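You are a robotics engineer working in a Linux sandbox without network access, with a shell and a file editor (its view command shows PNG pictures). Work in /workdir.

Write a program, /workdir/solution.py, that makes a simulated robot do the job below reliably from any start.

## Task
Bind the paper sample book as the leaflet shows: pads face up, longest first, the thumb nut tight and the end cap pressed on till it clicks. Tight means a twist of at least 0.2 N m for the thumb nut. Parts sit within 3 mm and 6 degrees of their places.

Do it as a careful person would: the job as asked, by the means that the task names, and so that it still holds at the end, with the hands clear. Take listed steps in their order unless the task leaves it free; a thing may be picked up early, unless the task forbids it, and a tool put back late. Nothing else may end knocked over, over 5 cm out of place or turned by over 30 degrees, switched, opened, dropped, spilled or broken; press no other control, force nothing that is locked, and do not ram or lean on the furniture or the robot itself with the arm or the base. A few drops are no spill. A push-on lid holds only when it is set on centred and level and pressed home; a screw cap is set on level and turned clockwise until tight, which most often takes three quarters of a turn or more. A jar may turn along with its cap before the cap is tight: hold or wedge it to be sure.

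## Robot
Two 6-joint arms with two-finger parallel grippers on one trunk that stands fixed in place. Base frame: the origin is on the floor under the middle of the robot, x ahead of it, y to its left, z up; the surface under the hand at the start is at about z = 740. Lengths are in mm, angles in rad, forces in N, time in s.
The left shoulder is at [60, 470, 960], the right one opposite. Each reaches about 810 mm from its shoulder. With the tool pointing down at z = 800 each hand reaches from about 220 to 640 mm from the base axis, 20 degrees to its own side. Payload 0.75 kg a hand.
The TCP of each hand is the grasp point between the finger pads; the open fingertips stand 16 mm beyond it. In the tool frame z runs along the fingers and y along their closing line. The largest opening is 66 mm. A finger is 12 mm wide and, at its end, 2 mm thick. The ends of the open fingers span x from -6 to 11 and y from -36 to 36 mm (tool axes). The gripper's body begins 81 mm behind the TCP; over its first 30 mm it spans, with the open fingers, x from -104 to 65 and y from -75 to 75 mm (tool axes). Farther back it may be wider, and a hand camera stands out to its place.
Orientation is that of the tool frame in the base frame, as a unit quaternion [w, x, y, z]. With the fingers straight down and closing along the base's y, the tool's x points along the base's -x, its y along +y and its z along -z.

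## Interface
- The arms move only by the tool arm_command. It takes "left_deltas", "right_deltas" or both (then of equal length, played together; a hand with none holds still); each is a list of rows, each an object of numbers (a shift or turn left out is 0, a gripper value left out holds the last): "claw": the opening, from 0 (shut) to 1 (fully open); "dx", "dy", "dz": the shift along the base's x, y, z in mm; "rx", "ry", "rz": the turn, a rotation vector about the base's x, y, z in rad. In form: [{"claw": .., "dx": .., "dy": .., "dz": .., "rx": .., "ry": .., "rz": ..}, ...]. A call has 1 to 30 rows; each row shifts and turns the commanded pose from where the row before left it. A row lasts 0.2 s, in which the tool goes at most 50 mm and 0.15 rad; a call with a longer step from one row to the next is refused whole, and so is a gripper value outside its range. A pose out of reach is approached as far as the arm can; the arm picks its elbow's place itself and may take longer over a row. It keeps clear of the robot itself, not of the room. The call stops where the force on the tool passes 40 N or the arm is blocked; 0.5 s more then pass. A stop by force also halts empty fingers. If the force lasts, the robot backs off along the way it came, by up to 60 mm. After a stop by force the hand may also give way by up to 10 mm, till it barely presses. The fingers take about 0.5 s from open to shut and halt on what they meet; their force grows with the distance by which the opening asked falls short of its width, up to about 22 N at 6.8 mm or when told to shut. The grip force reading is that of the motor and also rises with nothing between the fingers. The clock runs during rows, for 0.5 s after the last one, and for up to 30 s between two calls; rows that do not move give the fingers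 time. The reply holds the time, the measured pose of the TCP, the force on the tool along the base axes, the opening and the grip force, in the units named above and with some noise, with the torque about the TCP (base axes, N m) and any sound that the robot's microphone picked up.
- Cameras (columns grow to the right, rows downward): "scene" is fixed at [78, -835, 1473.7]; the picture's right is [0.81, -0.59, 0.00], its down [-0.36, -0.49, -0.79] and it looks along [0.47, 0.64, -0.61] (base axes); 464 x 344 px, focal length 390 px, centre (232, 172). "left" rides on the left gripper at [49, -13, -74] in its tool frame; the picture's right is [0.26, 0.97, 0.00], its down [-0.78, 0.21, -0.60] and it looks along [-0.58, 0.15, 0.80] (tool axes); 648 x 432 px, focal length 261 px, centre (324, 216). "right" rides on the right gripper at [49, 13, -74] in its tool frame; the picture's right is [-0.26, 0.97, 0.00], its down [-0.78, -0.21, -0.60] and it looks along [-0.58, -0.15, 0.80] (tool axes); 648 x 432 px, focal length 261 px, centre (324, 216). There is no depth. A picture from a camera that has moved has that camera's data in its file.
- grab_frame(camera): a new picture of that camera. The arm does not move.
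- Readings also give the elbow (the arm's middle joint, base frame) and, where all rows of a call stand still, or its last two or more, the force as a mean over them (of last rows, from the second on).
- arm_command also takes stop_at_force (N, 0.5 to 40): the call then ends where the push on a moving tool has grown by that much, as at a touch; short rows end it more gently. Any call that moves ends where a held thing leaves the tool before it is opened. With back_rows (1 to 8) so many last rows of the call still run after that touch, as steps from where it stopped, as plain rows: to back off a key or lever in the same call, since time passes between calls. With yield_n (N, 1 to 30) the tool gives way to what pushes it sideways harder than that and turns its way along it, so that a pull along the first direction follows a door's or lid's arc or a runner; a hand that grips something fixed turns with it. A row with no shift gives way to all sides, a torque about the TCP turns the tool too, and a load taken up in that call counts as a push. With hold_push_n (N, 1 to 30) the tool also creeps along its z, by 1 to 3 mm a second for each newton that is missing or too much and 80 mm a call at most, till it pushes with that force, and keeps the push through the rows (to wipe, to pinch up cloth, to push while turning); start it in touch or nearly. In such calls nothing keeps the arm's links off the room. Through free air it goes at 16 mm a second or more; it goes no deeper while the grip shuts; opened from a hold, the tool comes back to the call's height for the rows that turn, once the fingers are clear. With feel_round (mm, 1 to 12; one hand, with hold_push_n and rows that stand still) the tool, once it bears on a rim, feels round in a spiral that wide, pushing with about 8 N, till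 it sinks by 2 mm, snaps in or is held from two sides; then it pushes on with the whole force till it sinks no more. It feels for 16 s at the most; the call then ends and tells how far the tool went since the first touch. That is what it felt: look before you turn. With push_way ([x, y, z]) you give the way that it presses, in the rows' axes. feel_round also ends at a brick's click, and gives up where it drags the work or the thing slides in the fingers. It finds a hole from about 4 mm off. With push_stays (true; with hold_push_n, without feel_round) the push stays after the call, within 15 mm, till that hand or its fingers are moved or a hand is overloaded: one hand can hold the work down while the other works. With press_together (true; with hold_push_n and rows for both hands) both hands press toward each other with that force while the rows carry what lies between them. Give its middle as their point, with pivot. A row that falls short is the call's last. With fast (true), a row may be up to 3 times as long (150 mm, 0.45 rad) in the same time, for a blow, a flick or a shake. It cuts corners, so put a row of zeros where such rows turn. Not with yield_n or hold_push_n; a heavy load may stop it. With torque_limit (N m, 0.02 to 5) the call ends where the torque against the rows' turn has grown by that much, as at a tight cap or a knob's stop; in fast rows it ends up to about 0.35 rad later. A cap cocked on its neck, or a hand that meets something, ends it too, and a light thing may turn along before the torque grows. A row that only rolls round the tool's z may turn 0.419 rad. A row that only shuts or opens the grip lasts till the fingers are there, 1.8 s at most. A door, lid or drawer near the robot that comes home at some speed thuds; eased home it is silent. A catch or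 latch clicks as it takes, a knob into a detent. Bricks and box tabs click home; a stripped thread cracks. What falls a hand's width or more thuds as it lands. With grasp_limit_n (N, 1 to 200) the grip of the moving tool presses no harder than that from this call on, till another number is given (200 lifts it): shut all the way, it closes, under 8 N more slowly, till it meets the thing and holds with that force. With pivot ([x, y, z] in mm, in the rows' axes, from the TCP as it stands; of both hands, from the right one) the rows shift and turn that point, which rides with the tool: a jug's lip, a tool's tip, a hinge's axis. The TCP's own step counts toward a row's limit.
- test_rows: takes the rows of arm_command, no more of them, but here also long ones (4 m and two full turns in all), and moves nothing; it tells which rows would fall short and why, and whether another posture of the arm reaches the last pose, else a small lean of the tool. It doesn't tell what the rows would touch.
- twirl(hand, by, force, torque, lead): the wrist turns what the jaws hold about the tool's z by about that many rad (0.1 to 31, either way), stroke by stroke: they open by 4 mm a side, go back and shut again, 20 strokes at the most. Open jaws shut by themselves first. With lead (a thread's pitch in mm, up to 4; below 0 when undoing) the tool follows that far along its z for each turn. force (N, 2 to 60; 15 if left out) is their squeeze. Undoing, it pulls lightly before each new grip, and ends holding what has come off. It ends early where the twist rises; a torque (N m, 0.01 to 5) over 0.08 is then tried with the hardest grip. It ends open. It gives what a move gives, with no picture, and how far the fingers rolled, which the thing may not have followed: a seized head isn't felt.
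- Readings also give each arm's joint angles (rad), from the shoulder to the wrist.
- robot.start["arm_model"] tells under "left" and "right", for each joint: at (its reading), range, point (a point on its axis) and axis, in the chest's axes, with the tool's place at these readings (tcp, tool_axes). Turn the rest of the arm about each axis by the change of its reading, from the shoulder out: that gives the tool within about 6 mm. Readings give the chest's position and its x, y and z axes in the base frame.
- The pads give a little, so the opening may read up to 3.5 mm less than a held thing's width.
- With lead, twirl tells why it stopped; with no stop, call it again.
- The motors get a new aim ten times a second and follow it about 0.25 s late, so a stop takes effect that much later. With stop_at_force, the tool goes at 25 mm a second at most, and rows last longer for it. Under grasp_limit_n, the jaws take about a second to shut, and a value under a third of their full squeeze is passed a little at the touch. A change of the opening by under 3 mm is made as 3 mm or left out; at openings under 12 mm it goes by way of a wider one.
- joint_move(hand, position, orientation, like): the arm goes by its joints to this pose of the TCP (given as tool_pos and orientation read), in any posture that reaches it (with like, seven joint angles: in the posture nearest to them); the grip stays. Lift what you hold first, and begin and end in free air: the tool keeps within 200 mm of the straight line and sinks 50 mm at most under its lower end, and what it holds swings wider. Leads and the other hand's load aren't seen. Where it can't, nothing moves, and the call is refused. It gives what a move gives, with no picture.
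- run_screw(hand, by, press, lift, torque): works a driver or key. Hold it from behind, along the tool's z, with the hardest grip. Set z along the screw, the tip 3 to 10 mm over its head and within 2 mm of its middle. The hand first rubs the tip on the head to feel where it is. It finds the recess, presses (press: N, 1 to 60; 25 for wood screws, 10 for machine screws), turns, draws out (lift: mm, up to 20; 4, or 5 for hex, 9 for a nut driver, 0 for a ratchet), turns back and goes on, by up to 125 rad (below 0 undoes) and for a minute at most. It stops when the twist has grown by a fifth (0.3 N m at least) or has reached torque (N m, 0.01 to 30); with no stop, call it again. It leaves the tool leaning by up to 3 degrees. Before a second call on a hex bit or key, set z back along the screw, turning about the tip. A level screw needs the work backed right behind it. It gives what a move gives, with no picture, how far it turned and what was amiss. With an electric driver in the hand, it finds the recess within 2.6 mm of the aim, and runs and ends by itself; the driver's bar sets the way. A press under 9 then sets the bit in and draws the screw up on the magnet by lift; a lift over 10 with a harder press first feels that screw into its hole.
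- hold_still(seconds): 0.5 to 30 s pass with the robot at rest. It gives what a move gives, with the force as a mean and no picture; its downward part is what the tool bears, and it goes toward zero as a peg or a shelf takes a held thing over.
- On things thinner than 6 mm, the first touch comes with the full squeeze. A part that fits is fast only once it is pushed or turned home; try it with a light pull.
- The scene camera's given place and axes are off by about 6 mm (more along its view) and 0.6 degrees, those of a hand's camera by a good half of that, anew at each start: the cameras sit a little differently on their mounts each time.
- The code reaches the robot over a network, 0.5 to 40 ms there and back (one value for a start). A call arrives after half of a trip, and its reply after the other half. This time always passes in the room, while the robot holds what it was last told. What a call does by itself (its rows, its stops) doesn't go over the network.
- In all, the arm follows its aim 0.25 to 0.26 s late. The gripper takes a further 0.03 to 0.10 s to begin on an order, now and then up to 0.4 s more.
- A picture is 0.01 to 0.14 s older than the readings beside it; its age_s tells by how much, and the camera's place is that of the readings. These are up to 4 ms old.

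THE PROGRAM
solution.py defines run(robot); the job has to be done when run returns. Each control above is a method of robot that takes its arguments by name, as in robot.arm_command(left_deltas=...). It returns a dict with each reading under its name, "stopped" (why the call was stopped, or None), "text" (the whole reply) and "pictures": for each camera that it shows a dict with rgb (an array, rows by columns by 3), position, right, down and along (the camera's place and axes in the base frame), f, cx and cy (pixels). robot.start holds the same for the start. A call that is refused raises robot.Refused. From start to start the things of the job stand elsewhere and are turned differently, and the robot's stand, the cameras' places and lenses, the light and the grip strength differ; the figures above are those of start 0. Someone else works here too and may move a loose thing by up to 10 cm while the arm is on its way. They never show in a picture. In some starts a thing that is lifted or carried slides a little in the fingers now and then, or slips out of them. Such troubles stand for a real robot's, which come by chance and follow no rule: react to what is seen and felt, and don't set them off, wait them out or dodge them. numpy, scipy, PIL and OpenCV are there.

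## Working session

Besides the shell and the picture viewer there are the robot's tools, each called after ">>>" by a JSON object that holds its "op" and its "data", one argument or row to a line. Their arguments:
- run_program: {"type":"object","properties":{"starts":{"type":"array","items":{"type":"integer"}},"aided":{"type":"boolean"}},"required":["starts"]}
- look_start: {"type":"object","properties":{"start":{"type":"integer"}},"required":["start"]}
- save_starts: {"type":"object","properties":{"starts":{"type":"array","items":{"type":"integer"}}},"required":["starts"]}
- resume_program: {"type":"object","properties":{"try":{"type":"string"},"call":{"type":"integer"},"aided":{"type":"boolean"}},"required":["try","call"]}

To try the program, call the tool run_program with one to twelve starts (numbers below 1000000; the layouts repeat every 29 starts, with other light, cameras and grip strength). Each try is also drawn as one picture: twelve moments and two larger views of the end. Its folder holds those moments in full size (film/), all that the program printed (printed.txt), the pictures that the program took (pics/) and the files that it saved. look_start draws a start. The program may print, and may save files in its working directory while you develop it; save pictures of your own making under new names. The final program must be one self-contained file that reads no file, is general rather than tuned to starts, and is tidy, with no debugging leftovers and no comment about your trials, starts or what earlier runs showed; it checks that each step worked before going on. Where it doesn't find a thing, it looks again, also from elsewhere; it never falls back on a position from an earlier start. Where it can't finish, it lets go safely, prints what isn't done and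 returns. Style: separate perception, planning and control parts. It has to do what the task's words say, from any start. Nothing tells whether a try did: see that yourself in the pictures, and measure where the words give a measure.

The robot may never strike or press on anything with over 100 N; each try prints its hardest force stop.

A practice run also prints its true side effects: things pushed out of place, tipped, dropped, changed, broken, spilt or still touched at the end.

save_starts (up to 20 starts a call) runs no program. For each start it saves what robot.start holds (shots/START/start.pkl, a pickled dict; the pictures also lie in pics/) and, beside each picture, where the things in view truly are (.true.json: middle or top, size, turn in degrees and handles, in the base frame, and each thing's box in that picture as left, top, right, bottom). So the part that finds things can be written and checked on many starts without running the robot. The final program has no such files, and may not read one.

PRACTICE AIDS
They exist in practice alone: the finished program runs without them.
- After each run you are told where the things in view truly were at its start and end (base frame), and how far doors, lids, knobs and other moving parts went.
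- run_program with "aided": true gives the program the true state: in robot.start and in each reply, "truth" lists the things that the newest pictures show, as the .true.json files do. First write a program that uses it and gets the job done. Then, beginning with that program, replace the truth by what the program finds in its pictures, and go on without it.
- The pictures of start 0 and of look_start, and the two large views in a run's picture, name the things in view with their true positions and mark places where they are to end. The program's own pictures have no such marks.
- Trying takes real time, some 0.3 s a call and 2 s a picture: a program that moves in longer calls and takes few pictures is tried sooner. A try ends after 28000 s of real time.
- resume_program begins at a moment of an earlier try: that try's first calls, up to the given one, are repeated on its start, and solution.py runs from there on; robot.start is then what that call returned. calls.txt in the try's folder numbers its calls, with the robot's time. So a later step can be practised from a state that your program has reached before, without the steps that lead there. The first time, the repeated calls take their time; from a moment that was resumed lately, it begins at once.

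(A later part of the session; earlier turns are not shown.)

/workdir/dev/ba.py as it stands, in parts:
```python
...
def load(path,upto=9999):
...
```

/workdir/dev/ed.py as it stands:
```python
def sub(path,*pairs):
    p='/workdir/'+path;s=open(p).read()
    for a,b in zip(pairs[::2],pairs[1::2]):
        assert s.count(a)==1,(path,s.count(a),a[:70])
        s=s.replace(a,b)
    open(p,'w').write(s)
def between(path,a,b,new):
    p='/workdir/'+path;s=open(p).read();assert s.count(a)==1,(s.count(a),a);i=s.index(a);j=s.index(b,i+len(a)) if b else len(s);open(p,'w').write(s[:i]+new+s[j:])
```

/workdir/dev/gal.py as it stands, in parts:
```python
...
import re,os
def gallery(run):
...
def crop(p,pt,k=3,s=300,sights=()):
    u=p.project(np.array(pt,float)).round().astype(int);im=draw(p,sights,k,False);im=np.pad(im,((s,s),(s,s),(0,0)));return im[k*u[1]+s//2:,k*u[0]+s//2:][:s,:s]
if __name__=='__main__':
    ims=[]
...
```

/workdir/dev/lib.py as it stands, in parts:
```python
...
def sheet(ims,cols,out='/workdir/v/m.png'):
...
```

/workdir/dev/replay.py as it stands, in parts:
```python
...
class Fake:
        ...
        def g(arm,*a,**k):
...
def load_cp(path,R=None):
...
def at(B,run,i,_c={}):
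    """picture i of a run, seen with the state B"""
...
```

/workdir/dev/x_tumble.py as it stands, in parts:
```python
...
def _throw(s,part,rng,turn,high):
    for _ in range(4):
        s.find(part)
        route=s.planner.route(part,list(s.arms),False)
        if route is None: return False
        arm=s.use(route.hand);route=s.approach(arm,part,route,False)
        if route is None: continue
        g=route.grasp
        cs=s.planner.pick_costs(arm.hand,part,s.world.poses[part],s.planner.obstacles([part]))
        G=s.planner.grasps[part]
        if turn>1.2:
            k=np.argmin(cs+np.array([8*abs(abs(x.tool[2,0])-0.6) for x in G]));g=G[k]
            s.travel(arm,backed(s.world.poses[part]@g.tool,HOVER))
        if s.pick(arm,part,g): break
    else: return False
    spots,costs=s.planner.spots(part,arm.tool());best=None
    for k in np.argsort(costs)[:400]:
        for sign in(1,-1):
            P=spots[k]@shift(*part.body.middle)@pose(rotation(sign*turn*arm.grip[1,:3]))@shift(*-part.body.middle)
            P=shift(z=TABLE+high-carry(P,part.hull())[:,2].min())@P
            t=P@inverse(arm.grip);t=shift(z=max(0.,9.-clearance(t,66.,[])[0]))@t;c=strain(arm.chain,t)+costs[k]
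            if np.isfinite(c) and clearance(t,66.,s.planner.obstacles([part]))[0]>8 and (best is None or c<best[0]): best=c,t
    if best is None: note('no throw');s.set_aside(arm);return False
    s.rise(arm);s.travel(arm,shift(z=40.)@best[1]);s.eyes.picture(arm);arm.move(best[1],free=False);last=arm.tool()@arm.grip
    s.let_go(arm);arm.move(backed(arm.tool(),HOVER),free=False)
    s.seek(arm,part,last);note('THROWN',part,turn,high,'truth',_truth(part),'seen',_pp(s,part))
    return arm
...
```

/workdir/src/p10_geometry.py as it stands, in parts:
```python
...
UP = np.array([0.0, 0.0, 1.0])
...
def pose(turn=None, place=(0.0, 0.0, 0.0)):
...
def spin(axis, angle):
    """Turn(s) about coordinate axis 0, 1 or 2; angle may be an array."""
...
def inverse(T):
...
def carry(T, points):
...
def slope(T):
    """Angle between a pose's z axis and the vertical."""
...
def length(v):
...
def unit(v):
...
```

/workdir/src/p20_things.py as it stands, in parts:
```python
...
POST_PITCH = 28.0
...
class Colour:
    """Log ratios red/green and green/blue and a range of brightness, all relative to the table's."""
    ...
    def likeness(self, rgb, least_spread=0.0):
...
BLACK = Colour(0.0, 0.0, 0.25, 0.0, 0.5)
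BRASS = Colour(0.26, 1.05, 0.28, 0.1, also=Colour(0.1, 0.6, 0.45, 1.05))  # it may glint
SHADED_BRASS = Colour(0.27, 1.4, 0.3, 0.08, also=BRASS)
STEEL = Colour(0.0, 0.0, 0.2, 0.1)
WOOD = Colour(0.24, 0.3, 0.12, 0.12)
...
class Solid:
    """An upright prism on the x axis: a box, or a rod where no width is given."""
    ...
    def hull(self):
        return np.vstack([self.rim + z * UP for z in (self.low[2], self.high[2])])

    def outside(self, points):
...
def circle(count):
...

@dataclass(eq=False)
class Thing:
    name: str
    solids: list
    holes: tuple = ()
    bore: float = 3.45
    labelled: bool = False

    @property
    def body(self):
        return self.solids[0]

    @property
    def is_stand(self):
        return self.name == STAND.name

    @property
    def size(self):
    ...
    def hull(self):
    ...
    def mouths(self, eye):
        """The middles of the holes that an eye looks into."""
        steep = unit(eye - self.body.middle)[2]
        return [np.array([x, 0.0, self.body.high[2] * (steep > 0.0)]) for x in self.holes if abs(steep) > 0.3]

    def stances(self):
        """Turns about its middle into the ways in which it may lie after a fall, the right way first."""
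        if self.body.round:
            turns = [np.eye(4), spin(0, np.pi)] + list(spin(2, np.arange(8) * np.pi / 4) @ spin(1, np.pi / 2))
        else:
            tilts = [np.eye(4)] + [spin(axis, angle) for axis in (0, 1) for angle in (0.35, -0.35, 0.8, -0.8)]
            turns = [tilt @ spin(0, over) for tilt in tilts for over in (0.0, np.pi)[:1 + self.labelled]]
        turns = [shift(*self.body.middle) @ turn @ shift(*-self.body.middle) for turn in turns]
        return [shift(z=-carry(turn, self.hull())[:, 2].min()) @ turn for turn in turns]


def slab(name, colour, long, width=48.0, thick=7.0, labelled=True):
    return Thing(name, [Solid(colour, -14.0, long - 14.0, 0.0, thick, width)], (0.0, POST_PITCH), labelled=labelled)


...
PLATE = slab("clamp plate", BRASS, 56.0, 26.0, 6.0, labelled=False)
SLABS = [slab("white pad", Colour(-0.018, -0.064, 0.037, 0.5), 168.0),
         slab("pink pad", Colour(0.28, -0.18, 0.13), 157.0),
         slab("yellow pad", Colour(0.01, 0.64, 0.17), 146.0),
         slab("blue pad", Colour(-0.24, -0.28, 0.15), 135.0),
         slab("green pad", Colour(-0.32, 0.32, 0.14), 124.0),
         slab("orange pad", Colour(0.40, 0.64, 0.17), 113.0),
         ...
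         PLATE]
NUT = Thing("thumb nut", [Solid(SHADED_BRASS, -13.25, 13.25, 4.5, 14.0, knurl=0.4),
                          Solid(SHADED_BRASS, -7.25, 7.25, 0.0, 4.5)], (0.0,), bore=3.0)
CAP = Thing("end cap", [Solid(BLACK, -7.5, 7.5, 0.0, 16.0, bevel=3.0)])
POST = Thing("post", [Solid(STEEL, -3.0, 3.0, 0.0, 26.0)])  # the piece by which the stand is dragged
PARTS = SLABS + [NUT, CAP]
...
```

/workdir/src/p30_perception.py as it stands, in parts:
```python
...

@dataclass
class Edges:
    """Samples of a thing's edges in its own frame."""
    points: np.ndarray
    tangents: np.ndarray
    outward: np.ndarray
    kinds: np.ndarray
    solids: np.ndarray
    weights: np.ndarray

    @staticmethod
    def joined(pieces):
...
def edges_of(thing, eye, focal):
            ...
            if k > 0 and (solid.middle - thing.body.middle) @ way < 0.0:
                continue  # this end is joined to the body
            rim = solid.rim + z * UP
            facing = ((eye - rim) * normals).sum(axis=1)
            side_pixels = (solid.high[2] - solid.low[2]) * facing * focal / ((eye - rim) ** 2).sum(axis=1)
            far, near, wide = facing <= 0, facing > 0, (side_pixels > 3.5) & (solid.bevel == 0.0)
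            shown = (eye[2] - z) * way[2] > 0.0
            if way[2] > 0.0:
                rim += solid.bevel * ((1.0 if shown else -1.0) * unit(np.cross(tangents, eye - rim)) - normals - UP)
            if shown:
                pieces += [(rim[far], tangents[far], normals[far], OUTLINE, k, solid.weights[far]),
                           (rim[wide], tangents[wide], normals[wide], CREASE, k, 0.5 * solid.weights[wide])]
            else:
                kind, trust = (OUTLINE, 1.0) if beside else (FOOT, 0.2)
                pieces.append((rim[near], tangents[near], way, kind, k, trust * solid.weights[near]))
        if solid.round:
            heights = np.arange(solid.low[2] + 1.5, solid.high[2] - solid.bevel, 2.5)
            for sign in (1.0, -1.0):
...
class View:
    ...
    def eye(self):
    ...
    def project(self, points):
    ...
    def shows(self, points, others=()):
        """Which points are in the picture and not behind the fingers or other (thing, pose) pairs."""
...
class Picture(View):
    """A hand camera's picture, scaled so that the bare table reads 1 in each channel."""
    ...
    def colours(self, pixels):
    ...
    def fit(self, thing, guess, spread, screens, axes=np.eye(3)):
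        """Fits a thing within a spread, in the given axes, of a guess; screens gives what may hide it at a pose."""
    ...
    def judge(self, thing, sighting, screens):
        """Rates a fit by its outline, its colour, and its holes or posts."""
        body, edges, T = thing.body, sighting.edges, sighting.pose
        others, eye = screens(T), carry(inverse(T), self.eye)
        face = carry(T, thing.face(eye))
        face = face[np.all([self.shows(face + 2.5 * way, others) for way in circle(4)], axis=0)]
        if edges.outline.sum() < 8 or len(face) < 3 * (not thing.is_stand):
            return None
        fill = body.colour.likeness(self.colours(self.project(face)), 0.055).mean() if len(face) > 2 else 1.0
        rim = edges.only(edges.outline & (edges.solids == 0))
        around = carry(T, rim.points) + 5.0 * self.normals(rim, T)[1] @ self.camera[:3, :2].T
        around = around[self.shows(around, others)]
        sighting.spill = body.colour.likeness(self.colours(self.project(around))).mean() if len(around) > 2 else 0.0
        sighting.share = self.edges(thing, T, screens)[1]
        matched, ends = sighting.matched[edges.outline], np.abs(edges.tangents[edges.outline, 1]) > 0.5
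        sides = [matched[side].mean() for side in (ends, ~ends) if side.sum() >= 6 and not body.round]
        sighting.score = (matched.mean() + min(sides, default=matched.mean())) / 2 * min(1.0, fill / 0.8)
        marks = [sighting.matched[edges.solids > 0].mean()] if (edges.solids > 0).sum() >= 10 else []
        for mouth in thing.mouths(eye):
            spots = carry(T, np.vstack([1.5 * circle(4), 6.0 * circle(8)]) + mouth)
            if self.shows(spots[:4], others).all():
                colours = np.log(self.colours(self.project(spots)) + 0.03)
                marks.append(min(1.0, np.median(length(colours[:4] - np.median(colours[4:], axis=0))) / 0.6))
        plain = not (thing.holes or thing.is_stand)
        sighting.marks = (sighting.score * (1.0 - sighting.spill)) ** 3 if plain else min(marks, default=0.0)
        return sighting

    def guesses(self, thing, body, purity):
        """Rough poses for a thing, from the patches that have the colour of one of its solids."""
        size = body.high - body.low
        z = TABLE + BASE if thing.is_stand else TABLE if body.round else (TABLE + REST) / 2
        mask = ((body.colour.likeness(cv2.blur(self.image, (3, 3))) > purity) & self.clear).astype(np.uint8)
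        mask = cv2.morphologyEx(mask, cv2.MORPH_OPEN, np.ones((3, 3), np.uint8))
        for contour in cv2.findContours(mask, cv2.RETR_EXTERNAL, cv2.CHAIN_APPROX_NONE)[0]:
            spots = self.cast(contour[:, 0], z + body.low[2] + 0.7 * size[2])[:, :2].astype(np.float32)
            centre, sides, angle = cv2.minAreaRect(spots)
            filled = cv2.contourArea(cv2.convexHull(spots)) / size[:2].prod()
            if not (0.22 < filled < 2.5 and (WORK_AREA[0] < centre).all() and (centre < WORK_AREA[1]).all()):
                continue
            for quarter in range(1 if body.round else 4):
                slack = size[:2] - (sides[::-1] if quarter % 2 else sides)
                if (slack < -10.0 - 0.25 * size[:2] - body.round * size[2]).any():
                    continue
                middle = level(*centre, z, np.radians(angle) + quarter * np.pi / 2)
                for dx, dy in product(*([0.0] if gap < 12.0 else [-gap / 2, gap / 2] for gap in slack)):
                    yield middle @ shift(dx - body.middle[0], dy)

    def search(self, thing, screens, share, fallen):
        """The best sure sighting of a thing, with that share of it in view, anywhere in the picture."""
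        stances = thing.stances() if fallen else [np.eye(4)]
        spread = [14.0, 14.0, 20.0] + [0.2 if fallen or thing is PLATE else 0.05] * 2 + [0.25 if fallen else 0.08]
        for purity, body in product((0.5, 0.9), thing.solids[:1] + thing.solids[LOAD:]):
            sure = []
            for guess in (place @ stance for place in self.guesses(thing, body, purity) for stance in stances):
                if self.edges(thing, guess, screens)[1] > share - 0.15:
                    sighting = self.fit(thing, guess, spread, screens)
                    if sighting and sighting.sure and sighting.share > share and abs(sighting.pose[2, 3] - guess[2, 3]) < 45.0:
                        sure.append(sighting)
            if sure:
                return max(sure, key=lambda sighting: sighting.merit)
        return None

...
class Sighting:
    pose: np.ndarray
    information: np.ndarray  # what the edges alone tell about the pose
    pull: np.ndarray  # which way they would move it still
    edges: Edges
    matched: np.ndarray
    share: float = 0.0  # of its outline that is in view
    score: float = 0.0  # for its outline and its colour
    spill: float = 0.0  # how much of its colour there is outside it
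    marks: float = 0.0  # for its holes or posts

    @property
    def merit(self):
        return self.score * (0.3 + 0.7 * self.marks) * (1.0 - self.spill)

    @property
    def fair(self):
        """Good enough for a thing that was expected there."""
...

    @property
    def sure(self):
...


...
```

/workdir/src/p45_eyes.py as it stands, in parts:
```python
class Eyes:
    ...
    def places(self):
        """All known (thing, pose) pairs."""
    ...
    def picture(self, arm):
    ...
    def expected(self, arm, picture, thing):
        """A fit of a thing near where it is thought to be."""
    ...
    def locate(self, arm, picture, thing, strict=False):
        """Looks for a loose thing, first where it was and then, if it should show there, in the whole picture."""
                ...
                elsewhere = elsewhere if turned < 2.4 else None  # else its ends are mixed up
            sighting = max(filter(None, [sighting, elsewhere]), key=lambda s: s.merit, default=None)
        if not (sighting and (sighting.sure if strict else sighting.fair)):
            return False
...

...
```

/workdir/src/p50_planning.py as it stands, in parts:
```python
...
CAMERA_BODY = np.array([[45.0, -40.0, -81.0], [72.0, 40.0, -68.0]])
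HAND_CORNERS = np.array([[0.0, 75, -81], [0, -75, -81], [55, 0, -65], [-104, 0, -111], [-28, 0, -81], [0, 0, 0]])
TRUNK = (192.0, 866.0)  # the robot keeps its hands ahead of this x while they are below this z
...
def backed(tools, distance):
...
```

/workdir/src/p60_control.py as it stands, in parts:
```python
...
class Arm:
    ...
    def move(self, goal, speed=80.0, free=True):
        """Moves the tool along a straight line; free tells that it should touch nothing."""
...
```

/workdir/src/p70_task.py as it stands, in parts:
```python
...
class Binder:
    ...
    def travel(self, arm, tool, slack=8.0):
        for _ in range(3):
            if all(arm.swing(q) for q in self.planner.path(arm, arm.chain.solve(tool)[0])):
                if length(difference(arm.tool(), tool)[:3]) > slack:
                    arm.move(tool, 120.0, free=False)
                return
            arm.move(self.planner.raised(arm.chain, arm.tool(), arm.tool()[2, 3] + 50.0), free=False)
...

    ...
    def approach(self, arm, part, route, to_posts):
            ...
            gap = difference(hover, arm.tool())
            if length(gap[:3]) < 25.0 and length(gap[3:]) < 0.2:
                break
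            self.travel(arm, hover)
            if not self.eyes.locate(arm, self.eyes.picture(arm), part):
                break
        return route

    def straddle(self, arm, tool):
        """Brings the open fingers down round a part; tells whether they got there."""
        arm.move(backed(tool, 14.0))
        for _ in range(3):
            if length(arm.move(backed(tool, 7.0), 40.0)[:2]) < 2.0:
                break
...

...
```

```bash
cd /workdir/dev; python3 - <<'E'
from ed import *
sub('src/p70_task.py',
'''        for _ in range(3):
            route = self.planner.route(part, [arm.hand], to_posts, route.grasp)
            if route is None:
                break
''','''        for _ in range(4):
            route = self.planner.route(part, [arm.hand], to_posts, route.grasp)
            if route is None:
                break
''',
'''            if length(gap[:3]) < 25.0 and length(gap[3:]) < 0.2:
                break
            self.travel(arm, hover)
            if not self.eyes.locate(arm, self.eyes.picture(arm), part):
                break
        return route
''','''            if length(gap[:3]) < 25.0 and length(gap[3:]) < 0.2:
                return route
            self.travel(arm, hover)
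            if not self.eyes.locate(arm, self.eyes.picture(arm), part):
                return route
        return None
''',
'''        arm.move(backed(tool, 14.0))
        for _ in range(3):
''','''        if length(arm.move(backed(tool, 14.0))[:3]) > 15.0:
            return False
        for _ in range(3):
''')
sub('src/p50_planning.py','[-28, 0, -81], [0, 0, 0]])','[-28, 0, -81], [0, 36, 10], [0, -36, 10]])')
E
cat > mkset.py <<'E'
"""labelled pictures of round parts / slabs in known stances -> /tmp/set.pkl"""
from gal import *
out=[]
for run in sorted(r for r in os.listdir('/workdir/runs') if r[:3] in sys.argv[1:]):
    last=None;L=pickle.load(open(f'/workdir/runs/{run}/log.pkl','rb'))
    for cp,i,part,c in gallery(run):
        if not part.body.round: continue
        if not any(t['name']==part.name for t in L[i][2].get('truth',[])) and not any(t['name']==part.name for t in L[i-1][2].get('truth',[])): continue
        if cp!=last: B=load_cp(f'{run}/cp_{cp}.pkl');last=cp
        arm,p=at(B,run,i);out.append((run,cp,i,part.name,c,p.image.astype(np.float16),p.camera,p.focal,p.centre,p.clear))
    at.__defaults__[0].clear()
pickle.dump(out,open('/tmp/set.pkl','wb'));print(len(out))
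E
python3 mkset.py 027 028
cat > ev.py <<'E'
from gal import *
from multiprocessing import Pool
S=pickle.load(open('/tmp/set.pkl','rb'))
def pic(s):
    p=Picture.__new__(Picture);p.image=s[5].astype(np.float32);p.camera,p.focal,p.centre,p.clear=s[6:];return p,[t for t in PARTS if t.name==s[3]][0]
def one(s):
    p,part=pic(s);g=p.search(part,lambda T:[],.3,True)
    if not g: return None,crop(p,s[4][:3],2,140).copy(),0
    m=carry(g.pose,part.body.middle);tilt=np.degrees(slope(g.pose));az=np.degrees(np.arctan2(g.pose[1,2],g.pose[0,2]))
    return (tilt,az,length(p.eye-m),m[2]-s[4][2],g.merit),crop(p,m,2,140,[g]).copy(),abs(tilt-s[4][4])<20
if __name__=='__main__':
    cv2.setNumThreads(0)
    S=[s for s in S if re.match(sys.argv[1],s[3])];t=time.time();R=Pool(4).map(one,S);last=None;ims=[]
    for s,(r,im,ok) in zip(S,R):
        if s[:2]!=last: print(f'\n{s[0][-2:]} {s[2]} t{s[4][4]:.0f}:',end='');last=s[:2]
        print(' [none]' if r is None else (' %s%.0f/%.0f'%('' if ok else '*',r[0],r[1]) if 20<r[0]<160 else ' %s%.0f'%('' if ok else '*',r[0]))+'(%.0f)'%(r[2]/10),end='')
        cv2.putText(im,f'{s[0][-2:]} {s[2]} t{s[4][4]:.0f} {r[0] if r else -1:.0f}',(2,12),0,.4,(0,0,255))
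        if not ok or len(sys.argv)>2 and s[4][4]==int(sys.argv[2]): ims.append(im)
    print('\n',sum(r[2] for r in R),'of',len(R),time.time()-t)
    if ims: sheet(ims[:55],11)
E
nproc; python3 ev.py thumb; python3 ev.py end
```

```text
129
2

16 77 t90: [none] 92/61(19) 100/90(22) [none] 90/60(14) [none]
14 80 t0: 1(14) 2(15) [none] 1(19) 4(41) 2(13) [none]
14 332 t180: *5(15) *4(15) [none] 177(20) [none] *9(41) *3(13) *2(13)
16 77 t0: 1(15) 0(26)
16 184 t180: *4(15) *3(16) *1(21) 177(20) *7(30) *6(41) *2(14)
17 74 t0: 0(15) 0(15) 1(20) 4(27) 3(40) 1(13) 4(13)
17 203 t180: *2(15) *4(15) *93/41(21) 178(20) *8(28) *10(40) *3(13) *3(13)
27 72 t90: 89/-75(16) 90/103(16) 91/102(20) 93/-43(29) [none] [none] [none]
27 253 t0: [none]
28 78 t0: 0(15) 5(15) [none] 2(20) 3(29) 5(41) 1(13) 1(13)
28 202 t0: 1(15) 4(15) 1(20) 1(20) 4(29) 1(41) 1(12) 2(13)
 39 of 69 20.509105920791626

14 177 t139: *76/102(15) *71/-97(15) *78/-90(21) *80/56(29) *173(41) *86/82(13) *84/66(13)
16 110 t88: 86/-59(15) 87/-59(15) 92/-62(21) 88/-59(21) 87/-59(29) 95/123(41) 88/-58(13) 88/-59(13)
17 120 t87: 91/-88(15) 85/-89(16) 86/-89(20) 84/-89(21) 87/-89(29) *175(40) 85/-89(13) 88/-89(13)
17 344 t139: *166(25) [none] *79/-17(20) *79/-91(21) *82/-55(29) *95/-77(41) *79/109(14) [none]
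27 178 t88: 87/-116(16) 88/-115(16) 87/-115(21) *166(21) 88/-115(29) *170(42) 87/-115(13) 87/-115(14)
27 298 t90: *168(16) 89/155(16) 90/155(20) 89/156(21) 90/156(29) 89/151(42) 87/154(14) 91/155(13)
28 129 t88: 91/-62(15) 88/-62(15) 90/-63(21) 89/-63(21) *165(29) 91/-62(42) 88/-61(13)
28 257 t139: *83/-168(15) *75/-159(15) *85/-150(21) *82/38(29) *72/176(13) *80/10(13)
 34 of 60 30.325090408325195
```

```bash
cd /workdir/dev; cp -r ../src ../old/src_028; python3 - <<'E'
from ed import *
sub('src/p20_things.py',
'''        return np.vstack([self.rim + z * UP for z in (self.low[2], self.high[2])])
''','''        top = self.rim + self.high[2] * UP
        return np.vstack([self.rim + self.low[2] * UP, top - self.bevel * UP, top - self.bevel * self.normals])
''',
'''    labelled: bool = False

''','''    labelled: bool = False
    blind: bool = False  # its hole is open only at the underside

''',
'''        return [np.array([x, 0.0, self.body.high[2] * (steep > 0.0)]) for x in self.holes if abs(steep) > 0.3]
''','''        shown = steep < -0.3 or steep > 0.3 and not self.blind
        return [np.array([x, 0.0, self.body.high[2] * (steep > 0.0)]) for x in self.holes if shown]
''',
'''            turns = [np.eye(4), spin(0, np.pi)] + list(spin(2, np.arange(8) * np.pi / 4) @ spin(1, np.pi / 2))
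''','''            tilts = (np.pi / 2, 2.43) if self.body.bevel else (np.pi / 2,)
            turns = [np.eye(4), spin(0, np.pi)] + [spin(2, k * np.pi / 6) @ spin(1, tilt) for tilt in tilts for k in range(12)]
''',
'''CAP = Thing("end cap", [Solid(BLACK, -7.5, 7.5, 0.0, 16.0, bevel=3.0)])''',
'''CAP = Thing("end cap", [Solid(CHARCOAL, -7.5, 7.5, 0.0, 16.0, bevel=3.0)], (0.0,), bore=3.0, blind=True)''',
'''BRASS = Colour(0.26''','''CHARCOAL = Colour(0.0, 0.0, 0.25, 0.07, 0.5)
BRASS = Colour(0.26''')
sub('src/p30_perception.py',
'''                rim += solid.bevel * ((1.0 if shown else -1.0) * unit(np.cross(tangents, eye - rim)) - normals - UP)
''','''                inner = ((eye - rim) * (normals + UP)).sum(axis=1) * facing > 0.0  # which edge of the bevel stands out
                rim -= solid.bevel * np.where(inner[:, None], normals, UP)
''',
'''        plain = not (thing.holes or thing.is_stand)
        sighting.marks = (sighting.score * (1.0 - sighting.spill)) ** 3 if plain else min(marks, default=0.0)
        return sighting
''','''        sighting.marks = (sighting.score * (1.0 - sighting.spill)) ** 3 if thing.blind else min(marks, default=0.0)
        return sighting

    def overlap(self, thing, T):
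        """How well a thing's silhouette, less its holes, agrees with the patch of its colour there."""
        shapes = [solid.hull() for solid in thing.solids]
        shapes += [thing.bore * circle(16) + mouth for mouth in thing.mouths(carry(inverse(T), self.eye))]
        shapes = [self.project(carry(T, shape)) for shape in shapes]
        low, high = np.vstack(shapes).min(axis=0), np.vstack(shapes).max(axis=0)
        corner, step = low - 0.2 * (high - low).max(), 1.4 * (high - low).max() / 64
        drawn = np.zeros((64, 64), np.uint8)
        for k, shape in enumerate(shapes):
            cv2.fillConvexPoly(drawn, cv2.convexHull((16 * (shape - corner) / step).astype(np.int32)), int(k < len(thing.solids)), shift=4)
        like = thing.body.colour.likeness(self.colours(corner + step * np.indices((64, 64)).T))
        return (drawn * like).sum() / np.maximum(drawn, like).sum()
''',
'''        spread = [14.0, 14.0, 20.0] + [0.2 if fallen or thing is PLATE else 0.05] * 2 + [0.25 if fallen else 0.08]
''','''        spread = [14.0, 14.0, 20.0] + [0.2 if fallen or thing is PLATE else 0.05] * 2 + [0.08]
        if fallen and thing.body.round:
            spread = [4.0, 4.0, 8.0, 0.02, 0.02, 0.2]
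''',
'''                return max(sure, key=lambda sighting: sighting.merit)
''','''                return max(sure, key=lambda sighting: self.overlap(thing, sighting.pose) if fallen else sighting.merit)
''')
E
python3 ev.py thumb; python3 ev.py end
```

```text
16 77 t90: [none] 90/61(20) 90/-92(21) [none] 90/60(14) [none]
14 80 t0: 0(14) 0(15) [none] 0(19) *90/96(40) 0(13) [none]
14 332 t180: *90/-16(15) *0(15) [none] *0(20) [none] *90/-63(40) *90/-125(13) *90/-150(13)
16 77 t0: 0(15) 0(25)
16 184 t180: *0(15) *0(16) *90/-170(20) *90/37(20) *90/-162(28) *90/132(40) *0(14)
17 74 t0: 0(15) 0(14) 0(20) 0(27) *90/-62(40) 0(13) 0(13)
17 203 t180: *0(15) *0(15) *90/-115(19) *90/-113(20) *90/151(27) *90/117(39) *0(13) *0(13)
27 72 t90: 90/-78(16) 90/103(16) [none] 90/-72(29) [none] [none] [none]
27 253 t0: [none]
28 78 t0: 0(15) 0(15) [none] 0(20) 0(28) *90/88(39) 0(13) 0(13)
28 202 t0: 0(15) 0(15) 0(20) 0(20) 0(28) *90/96(40) 0(13) 0(13)
 31 of 69 20.086766481399536

14 177 t139: 139/79(15) 139/78(15) *90/-89(20) *90/45(28) *0(40) *90/82(13) 139/79(13)
16 110 t88: 90/-58(15) 90/-58(15) *0(19) 90/-58(20) 90/-61(28) *0(40) 89/-58(13) 90/-59(13)
17 120 t87: 90/-88(15) 90/-89(15) 89/-89(20) 90/-89(20) 90/-89(28) *0(40) 90/-88(13) 90/-89(13)
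17 344 t139: 140/-68(15) 140/102(15) *90/-20(20) *90/-83(20) *90/-55(28) *0(40) 139/-70(13) 139/-69(13)
27 178 t88: 90/-115(15) 90/-115(16) 89/-115(21) 90/-115(21) 90/-116(29) 90/-126(41) 90/-115(13) 90/-115(14)
27 298 t90: 90/155(16) 90/155(16) 90/155(20) 90/155(21) 90/155(29) 90/155(41) 90/155(14) 90/155(13)
28 129 t88: 90/-62(15) 90/-62(15) 90/-63(20) 90/-62(21) 90/115(28) *0(40) 90/-62(13)
28 257 t139: *90/-166(15) 139/-159(15) *90/-151(20) *90/40(28) 139/-158(13) 139/-158(13)
 45 of 60 58.28429937362671
```

```bash
cd /workdir/dev; cat > ev2.py <<'E'
from ev import *
ims=[]
for a in sys.argv[1:]:
    r,i=a.split(':');s=[s for s in S if s[0].endswith('t'+r) and s[2]==int(i)][0];p,part=pic(s);res=[]
    for place in p.guesses(part,part.body,.5):
        if length(place[:2,3]-s[4][:2])>25: continue
        for st in part.stances():
            g=p.fit(part,place@st,[4.,4,8,.02,.02,.2],lambda T:[])
            if g: res.append((p.overlap(part,g.pose),p.overlap(part,place@st),g))
    res.sort(key=lambda r:-r[0]);print(a,s[4])
    for o,o0,g in res[:4]:
        print(f'  {o:.3f} {o0:.3f} t{np.degrees(slope(g.pose)):.0f}/{np.degrees(np.arctan2(g.pose[1,2],g.pose[0,2])):.0f} sc{g.score:.2f} sp{g.spill:.2f} mk{g.marks:.2f} dz{carry(g.pose,part.body.middle)[2]-s[4][2]:.1f}');ims.append(crop(p,s[4][:3],3,180,[g]))
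    q=copy.copy(p);q.image=np.repeat(part.body.colour.likeness(p.image)[...,None],3,2);ims.append(crop(q,s[4][:3],3,180))
if ims: sheet(ims,10)
E
python3 ev2.py 14:332 14:92 16:190 17:212 27:78 27:87 16:77 14:183 17:350 16:116
```

```text
14:332 [ 413. -568.  747.   48.  180.]
  0.636 0.628 t90/-16 sc0.62 sp0.10 mk0.55 dz3.6
  0.616 0.610 t90/-40 sc0.56 sp0.10 mk0.48 dz3.1
  0.607 0.583 t0/-27 sc0.87 sp0.13 mk1.00 dz-0.5
  0.595 0.565 t90/166 sc0.69 sp0.17 mk0.71 dz2.8
14:92 [ 394. -488.  747.  -79.    0.]
  0.511 0.474 t90/115 sc0.59 sp0.10 mk0.86 dz4.3
  0.486 0.474 t90/65 sc0.52 sp0.12 mk1.00 dz4.0
  0.477 0.498 t90/-115 sc0.51 sp0.11 mk0.84 dz2.9
  0.474 0.499 t90/-90 sc0.54 sp0.11 mk0.31 dz2.7
16:190 [ 242. -116.  747. -168.  180.]
  0.624 0.587 t90/-170 sc0.84 sp0.03 mk0.59 dz1.4
  0.608 0.574 t91/42 sc0.70 sp0.03 mk1.00 dz-0.8
  0.608 0.582 t90/13 sc0.90 sp0.05 mk1.00 dz1.9
  0.588 0.556 t90/73 sc0.89 sp0.04 mk1.00 dz2.0
17:212 [ 268. -145.  747.  -43.  180.]
  0.628 0.618 t90/16 sc0.69 sp0.09 mk0.25 dz3.0
  0.608 0.550 t90/-133 sc0.64 sp0.08 mk0.36 dz1.4
  0.607 0.616 t90/69 sc0.59 sp0.08 mk0.39 dz1.5
  0.588 0.622 t90/44 sc0.59 sp0.08 mk0.48 dz1.4
27:78 [ 328. -218.  752.   13.   90.]
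  0.432 0.332 t90/70 sc0.61 sp0.11 mk0.44 dz-3.5
  0.427 0.155 t89/104 sc0.55 sp0.11 mk0.89 dz1.1
  0.426 0.235 t90/85 sc0.39 sp0.12 mk0.52 dz3.9
  0.407 0.311 t90/103 sc0.64 sp0.15 mk0.37 dz2.5
27:87 [ 328. -218.  752.   13.   90.]
  0.410 0.396 t90/106 sc0.41 sp0.12 mk0.15 dz3.9
  0.399 0.321 t90/-52 sc0.46 sp0.11 mk0.14 dz-0.2
  0.398 0.351 t90/-75 sc0.40 sp0.12 mk0.27 dz4.2
  0.391 0.384 t90/125 sc0.45 sp0.12 mk0.50 dz2.6
16:77 [305. -25. 752. 150.  90.]
  0.508 0.483 t90/-120 sc0.64 sp0.08 mk0.00 dz-0.4
  0.481 0.497 t90/63 sc0.28 sp0.09 mk0.83 dz2.6
  0.450 0.450 t90/24 sc0.51 sp0.15 mk0.66 dz-7.1
  0.431 0.434 t90/-150 sc0.52 sp0.08 mk0.00 dz-3.4
14:183 [ 333. -228.  749.   45.  139.]
  0.794 0.764 t90/-89 sc0.90 sp0.01 mk0.71 dz-3.5
  0.787 0.651 t139/77 sc1.00 sp0.01 mk0.98 dz-3.0
  0.784 0.688 t139/79 sc1.00 sp0.01 mk0.98 dz-2.9
  0.777 0.759 t90/-74 sc0.82 sp0.01 mk0.55 dz-0.5
17:350 [ 394. -383.  749.  -58.  139.]
  0.763 0.634 t90/165 sc0.70 sp0.02 mk0.32 dz4.0
  0.759 0.676 t139/-37 sc0.60 sp0.02 mk0.20 dz-1.4
  0.735 0.671 t90/6 sc0.68 sp0.01 mk0.30 dz0.4
  0.731 0.637 t90/-20 sc0.93 sp0.03 mk0.73 dz0.0
16:116 [ 323. -331.  747.   31.   88.]
  0.744 0.557 t0/131 sc0.88 sp0.03 mk0.62 dz3.8
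  0.740 0.653 t139/32 sc0.66 sp0.00 mk0.28 dz4.6
  0.724 0.614 t139/59 sc0.68 sp0.03 mk0.29 dz2.6
  0.716 0.621 t90/39 sc0.61 sp0.00 mk0.23 dz3.4
```

View /workdir/v/m.png

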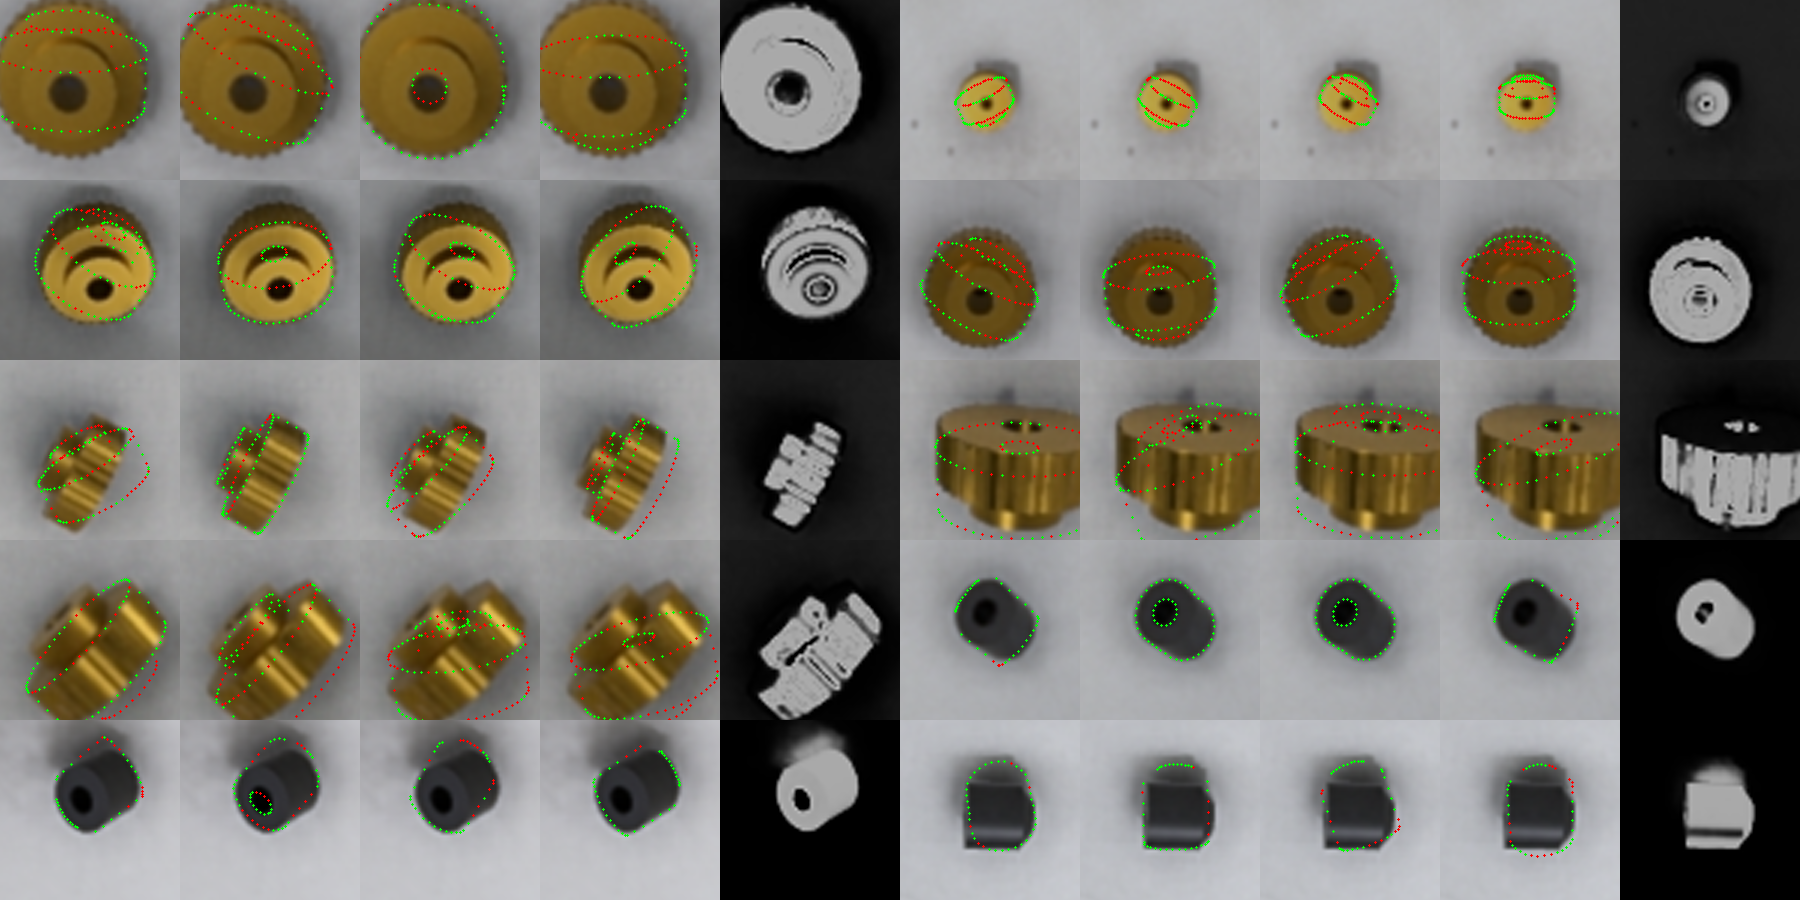

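```bash
cd /workdir/dev; python3 - <<'E'
from ev import *
for r,i in(('27',87),('27',72),('16',77),('16',92),('14',86),('14',338),('14',98)):
    s=[s for s in S if s[0].endswith('t'+r) and s[2]==i][0];p,part=pic(s);u=p.project(s[4][:3]).round().astype(int);w=p.image[max(0,u[1]-35):u[1]+35,max(0,u[0]-35):u[0]+35].reshape(-1,3)+.024
    f=np.c_[np.log(w[:,0]/w[:,1]),np.log(w[:,1]/w[:,2]),w.mean(1)];f=f[f[:,1]>.25]
    H=np.histogram(f[:,1],np.arange(.2,2.1,.2))[0];print(r,i,H,[np.round(f[(f[:,1]>a)&(f[:,1]<a+.2)][:,[0,2]].mean(0),2).tolist() for a in(.4,.6,.8)],np.histogram(NUT.body.colour.likeness(w[np.log(w[:,1]/w[:,2])>.25]-.024),[0,.25,.5,1])[0])
E
```

```text
27 87 [121 538 149 389 458  98  27  23   3] [[0.1899999976158142, 0.550000011920929], [0.2199999988079071, 0.49000000953674316], [0.25, 0.4699999988079071]] [ 710   79 1017]
27 72 [124  82 158 313 287 117  19   3   0] [[0.18000000715255737, 0.5299999713897705], [0.2199999988079071, 0.5799999833106995], [0.23999999463558197, 0.5199999809265137]] [252  87 764]
16 77 [162 129 151 243 297 240  90  42  14] [[0.1899999976158142, 0.49000000953674316], [0.2199999988079071, 0.5899999737739563], [0.23999999463558197, 0.5699999928474426]] [363  86 930]
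16 92 [164 510 150 368 425 266 103  35  29] [[0.1899999976158142, 0.4399999976158142], [0.23000000417232513, 0.4399999976158142], [0.25, 0.5099999904632568]] [ 771   65 1219]
14 86 [322 291  77  66   4   6   1   1   3] [[-0.019999999552965164, 0.9599999785423279], [0.23000000417232513, 0.5400000214576721], [0.25, 0.49000000953674316]] [205  95 481]
14 338 [394 254  87  89  27  16  13   3   8] [[0.05000000074505806, 0.8600000143051147], [0.20999999344348907, 0.4399999976158142], [0.25999999046325684, 0.3700000047683716]] [214 252 427]
14 98 [530 636 635 615  71  26  18  14   2] [[-0.009999999776482582, 0.9700000286102295], [0.07999999821186066, 0.8899999856948853], [0.17000000178813934, 0.8199999928474426]] [ 326  871 1350]
```

```bash
cd /workdir/dev; python3 - <<'E'
from ed import *
sub('src/p20_things.py',
'''SHADED_BRASS = Colour(0.27, 1.4, 0.3, 0.08, also=BRASS)
''','''SHADED_BRASS = Colour(0.27, 1.4, 0.3, 0.08, also=Colour(0.2, 0.62, 0.16, 0.1, also=BRASS))  # or mirror the table
''')
sub('src/p30_perception.py',"key=lambda sighting: self.overlap(thing, sighting.pose) if fallen else sighting.merit","key=lambda sighting: sighting.merit")
E
python3 ev.py thumb; python3 ev.py end
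cat > ev3.py <<'E'
from ev import *
last=None
for s in S:
    if 'nut' not in s[3] or s[4][4]==90: continue
    p,part=pic(s);g=p.search(part,lambda T:[],.3,False)
    if s[:2]!=last: print(f'\n{s[0][-2:]} {s[2]} t{s[4][4]:.0f}:',end='');last=s[:2]
    if not g: print(' none',end='');continue
    r=np.arange(6.5,10.1,1.)[:,None,None,None,None]+np.array([-1.5,0,1.5])[None,:,None,None,None]
    P=r*circle(36).reshape(12,3,3)+14*UP
    l=np.log(p.colours(p.project(carry(g.pose,P.reshape(-1,3)))).mean(-1)+.03).reshape(4,3,12,3).mean(-1)
    m=np.abs(l[:,0]-2*l[:,1]+l[:,2]).max(0)
    print(f' {m.max():.2f}/{np.sort(m)[-4]:.2f}/{np.median(m):.2f}({length(p.eye-s[4][:3])/10:.0f})',end='')
E
python3 ev3.py
```

```text
16 77 t90: 90/66(15) 90/59(20) 90/61(20) 90/60(40) 90/60(14) 90/60(12)
14 80 t0: 0(14) 0(15) [none] 0(19) 0(40) 0(13) [none]
14 332 t180: *0(15) *0(15) [none] 180(20) [none] *0(40) *0(13) *0(13)
16 77 t0: 0(15) 0(25)
16 184 t180: *0(15) *0(16) *0(20) 180(20) *0(28) *0(40) *0(13)
17 74 t0: 0(15) 0(14) 0(20) 0(27) 0(40) 0(12) 0(13)
17 203 t180: *0(15) *0(15) *0(20) 180(20) *0(28) *0(40) *0(13) *0(13)
27 72 t90: 90/-82(16) 90/103(16) 89/103(21) 90/104(29) 90/104(40) 90/-101(14) [none]
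27 253 t0: [none]
28 78 t0: 0(15) 0(15) 0(20) 0(20) 0(28) 0(40) 0(13) 0(13)
28 202 t0: 0(15) 0(15) 0(20) 0(20) 0(28) 0(40) 0(13) 0(13)
 45 of 69 23.562277793884277

14 177 t139: 139/79(15) 139/81(15) 139/79(20) 139/-145(28) 139/68(40) 139/79(13) 139/79(13)
16 110 t88: 90/-58(15) 90/-58(15) 90/-61(20) 90/-58(20) *139/-71(28) *0(40) 89/-58(13) 90/-59(13)
17 120 t87: 90/-88(15) 90/-89(15) 89/-89(20) *139/-75(21) 90/-89(28) *180(40) 90/-89(13) 90/-90(13)
17 344 t139: 139/-69(15) 140/102(15) 139/-71(20) 139/78(20) 139/-66(28) 139/-76(40) 139/-70(13) 139/-75(13)
27 178 t88: 90/-115(15) 90/-115(16) 89/-116(21) *139/56(21) 90/-116(29) *139/-92(40) 90/-115(13) 90/-115(14)
27 298 t90: 90/155(16) 90/155(16) 90/155(20) 90/155(21) 90/155(29) 90/155(41) 90/155(14) 90/155(13)
28 129 t88: 90/-62(15) 90/-62(15) 90/-63(20) 90/-62(21) *139/-82(28) *139/-61(40) 90/-62(13)
28 257 t139: *90/-166(15) 139/-157(15) 139/-160(20) 139/-163(28) 139/-159(13) 139/-161(13)
 51 of 60 69.53506851196289

14 80 t0: 0.03/0.02/0.02(15) 0.03/0.02/0.01(15) none 0.03/0.02/0.02(20) 0.04/0.03/0.02(40) 0.12/0.06/0.04(13) 0.01/0.01/0.01(13)
14 332 t180: 0.77/0.38/0.14(15) 0.22/0.13/0.10(15) none 0.29/0.13/0.11(20) none 0.28/0.18/0.13(40) 1.17/0.67/0.23(13) 2.10/0.82/0.50(13)
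16 77 t0: 0.08/0.06/0.04(15) 0.05/0.02/0.01(25)
16 184 t180: 0.67/0.33/0.17(15) 0.48/0.25/0.13(16) 1.97/1.40/1.08(20) 0.62/0.23/0.21(20) 0.67/0.39/0.16(28) 0.47/0.20/0.12(40) 1.06/0.34/0.11(13)
17 74 t0: 0.04/0.03/0.02(15) 0.02/0.02/0.02(15) 0.03/0.02/0.02(20) 0.04/0.03/0.02(28) 0.03/0.02/0.02(40) 0.05/0.03/0.02(13) 0.10/0.07/0.06(13)
17 203 t180: 0.50/0.37/0.30(15) 0.38/0.24/0.16(15) 1.84/1.49/0.90(20) 0.36/0.18/0.10(20) 0.52/0.20/0.08(28) 0.37/0.19/0.07(40) 0.85/0.50/0.16(13) 1.11/0.27/0.21(13)
27 253 t0: none
28 78 t0: 0.03/0.02/0.02(15) 0.02/0.02/0.01(15) 0.01/0.01/0.01(20) 0.03/0.02/0.01(20) 0.03/0.02/0.02(28) 0.04/0.04/0.03(40) 0.09/0.03/0.03(13) 0.04/0.02/0.01(13)
28 202 t0: 0.03/0.02/0.02(15) 0.02/0.02/0.02(15) 0.02/0.02/0.01(20) 0.03/0.02/0.02(20) 0.03/0.02/0.01(28) 0.05/0.04/0.03(40) 0.09/0.03/0.02(13) 0.13/0.09/0.05(13)
```

```bash
cd /workdir/dev; python3 - <<'E'
from ed import *
sub('src/p20_things.py',
'''@dataclass(eq=False)
class Thing:
''','''@dataclass
class Emblem:
    """What marks one face of a part: a bend in brightness across three rows of points, at one of several places."""
    rows: np.ndarray  # place, row, point, coordinate
    least: float
    on_top: bool


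@dataclass(eq=False)
class Thing:
''',
'''    labelled: bool = False
    blind: bool = False  # its hole is open only at the underside

''','''    emblem: Emblem = None
    blind: bool = False  # its hole is open only at the underside

    @property
    def labelled(self):
        return self.emblem is not None and self.emblem.on_top

''',
'''    return Thing(name, [Solid(colour, -14.0, long - 14.0, 0.0, thick, width)], (0.0, POST_PITCH), labelled=labelled)
''','''    end = long - 14.0
    rows = np.array([[[(end - x, y0 + y, 0.0) for y in range(0, 20, 2)] for x in (5.5, 14.0, 22.5)] for y0 in (-16, -2)])
    lettering = Emblem(rows, 0.026, True) if labelled else None
    return Thing(name, [Solid(colour, -14.0, end, 0.0, thick, width)], (0.0, POST_PITCH), emblem=lettering)
''',
'''NUT = Thing("thumb nut", [Solid(SHADED_BRASS, -13.25, 13.25, 4.5, 14.0, knurl=0.4),
                          Solid(SHADED_BRASS, -7.25, 7.25, 0.0, 4.5)], (0.0,), bore=3.0)
''','''BOSS = Emblem(np.array([[(radius + step) * arc for step in (-1.5, 0.0, 1.5)]
                        for radius in (6.5, 7.5, 8.5, 9.5) for arc in np.split(circle(36), 12)]), 0.17, False)
NUT = Thing("thumb nut", [Solid(SHADED_BRASS, -13.25, 13.25, 4.5, 14.0, knurl=0.4),
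                          Solid(SHADED_BRASS, -7.25, 7.25, 0.0, 4.5)], (0.0,), bore=3.0, emblem=BOSS)
''')
between('src/p30_perception.py','    def overlap(self','    def guesses(','''    def side_check(self, thing, T, others):
        """Whether the face in view is the one that a thing at T shows: 1 if so, -1 if not, 0 if that can't be told."""
        emblem, body = thing.emblem, thing.body
        steep = unit(carry(inverse(T), self.eye) - body.middle)[2]
        rows = carry(T, emblem.rows + (body.high if steep > 0.0 else body.low)[2] * UP)
        rows = rows[self.shows(rows.reshape(-1, 3), others).reshape(len(rows), -1).all(axis=1)]
        if abs(steep) < 0.55 or len(rows) < len(emblem.rows) / 2:
            return 0
        light = np.log(self.colours(self.project(rows)).mean(axis=-1) + 0.03).mean(axis=-1)
        marked = np.abs(light @ [1.0, -2.0, 1.0]).max() > emblem.least
        return 1 if marked == ((steep > 0.0) == emblem.on_top) else -1

''')
sub('src/p30_perception.py','''min(marks, default=0.0)
        return sighting
''','''min(marks, default=0.0)
        sighting.side = self.side_check(thing, T, others) if thing.emblem else 0
        return sighting
''',
'''    marks: float = 0.0  # for its holes or posts
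''','''    marks: float = 0.0  # for its holes or posts
    side: int = 0  # for which way up it is
''',
"(0.3 + 0.7 * self.marks) * (1.0 - self.spill)","(0.3 + 0.7 * self.marks) * (1.0 - self.spill) * (1.0 if self.side >= 0 else 0.4)")
sub('src/p45_eyes.py','''            sighting = max(filter(None, [sighting, elsewhere]), key=lambda s: s.merit, default=None)
''','''            if elsewhere and not (sighting and sighting.merit > elsewhere.merit - 0.03):
                sighting = elsewhere
''')
E
python3 ev.py thumb 90; cat > lab3.py <<'E'
from gal import *
up={}
for run in sorted(os.listdir('/workdir/runs')):
  if run.startswith('026'):
    B=load_cp(f'{run}/cp_white.pkl');B.world.fallen=set();L=pickle.load(open(f'/workdir/runs/{run}/log.pkl','rb'))
    for i in range(50):
        if L[i][0]!='grab_frame': continue
        arm,p=at(B,run,i)
        for part in SLABS[:-1]+[NUT]:
            if part in B.world.poses and p.shows(carry(B.world.poses[part],part.body.rim)).mean()>.6:
                g=B.eyes.expected(arm,p,part)
                if g and g.sure: up.setdefault(part.name,[0,0,0])[g.side+1]+=1
    at.__defaults__[0].clear()
  if run.startswith('027'):
    for cp,i,part,c in gallery(run):
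        if part.labelled:
            B=load_cp(f'{run}/cp_{cp}.pkl');arm,p=at(B,run,i);t=time.time();g=p.search(part,lambda T:[],.3,True)
            print(g and (round(np.degrees(slope(g.pose))),g.side),end=' ')
print(up,time.time()-t)
E
python3 lab3.py
```

```text
16 77 t90: 90/66(15) 90/59(20) 90/61(20) 90/60(40) 90/60(14) 90/60(12)
14 80 t0: 0(14) 0(15) [none] 0(19) 0(40) 0(13) [none]
14 332 t180: 180(15) 180(15) [none] 180(20) [none] *90/-61(40) 180(13) *90/30(13)
16 77 t0: 0(15) 0(25)
16 184 t180: 180(15) 180(16) *90/10(19) 180(20) *90/3(27) 180(40) 180(13)
17 74 t0: 0(15) 0(14) 0(20) 0(27) 0(40) 0(12) 0(13)
17 203 t180: 180(15) 180(15) *90/65(19) 180(20) 180(28) *90/178(39) 180(13) *90/57(13)
27 72 t90: 90/-82(16) 90/103(16) 89/103(21) 90/104(29) 90/104(40) 90/-101(14) [none]
27 253 t0: [none]
28 78 t0: 0(15) 0(15) 0(20) 0(20) 0(28) 0(40) 0(13) 0(13)
28 202 t0: 0(15) 0(15) 0(20) 0(20) 0(28) 0(40) 0(13) 0(13)
 56 of 69 20.12916088104248
(0, 1) None None (180, 1) (179, 1) (1, 0) None (180, 0) (180, 0) (180, 1) (180, 1) (178, 1) (180, 1) (0, 0) (179, 1) (180, 1) (180, 1) (180, 1) (177, 1) (178, 1) (180, 1) (180, 1) (180, 1) (180, 1) (180, 1) (179, 1) (180, 1) (178, 1) (180, 0) (0, 0) (1, 0) (0, 0) (179, 0) (180, 1) (178, 1) (174, 1) (180, 1) (0, 0) {'green pad': [0, 3, 40], 'purple pad': [0, 0, 51], 'red pad': [0, 6, 63], 'cover board': [0, 1, 55], 'white pad': [0, 4, 33], 'blue pad': [0, 11, 46], 'thumb nut': [0, 0, 75], 'pink pad': [0, 11, 60], 'orange pad': [0, 7, 60], 'yellow pad': [1, 9, 48], 'cream pad': [0, 7, 57]} 1.6078596115112305
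```

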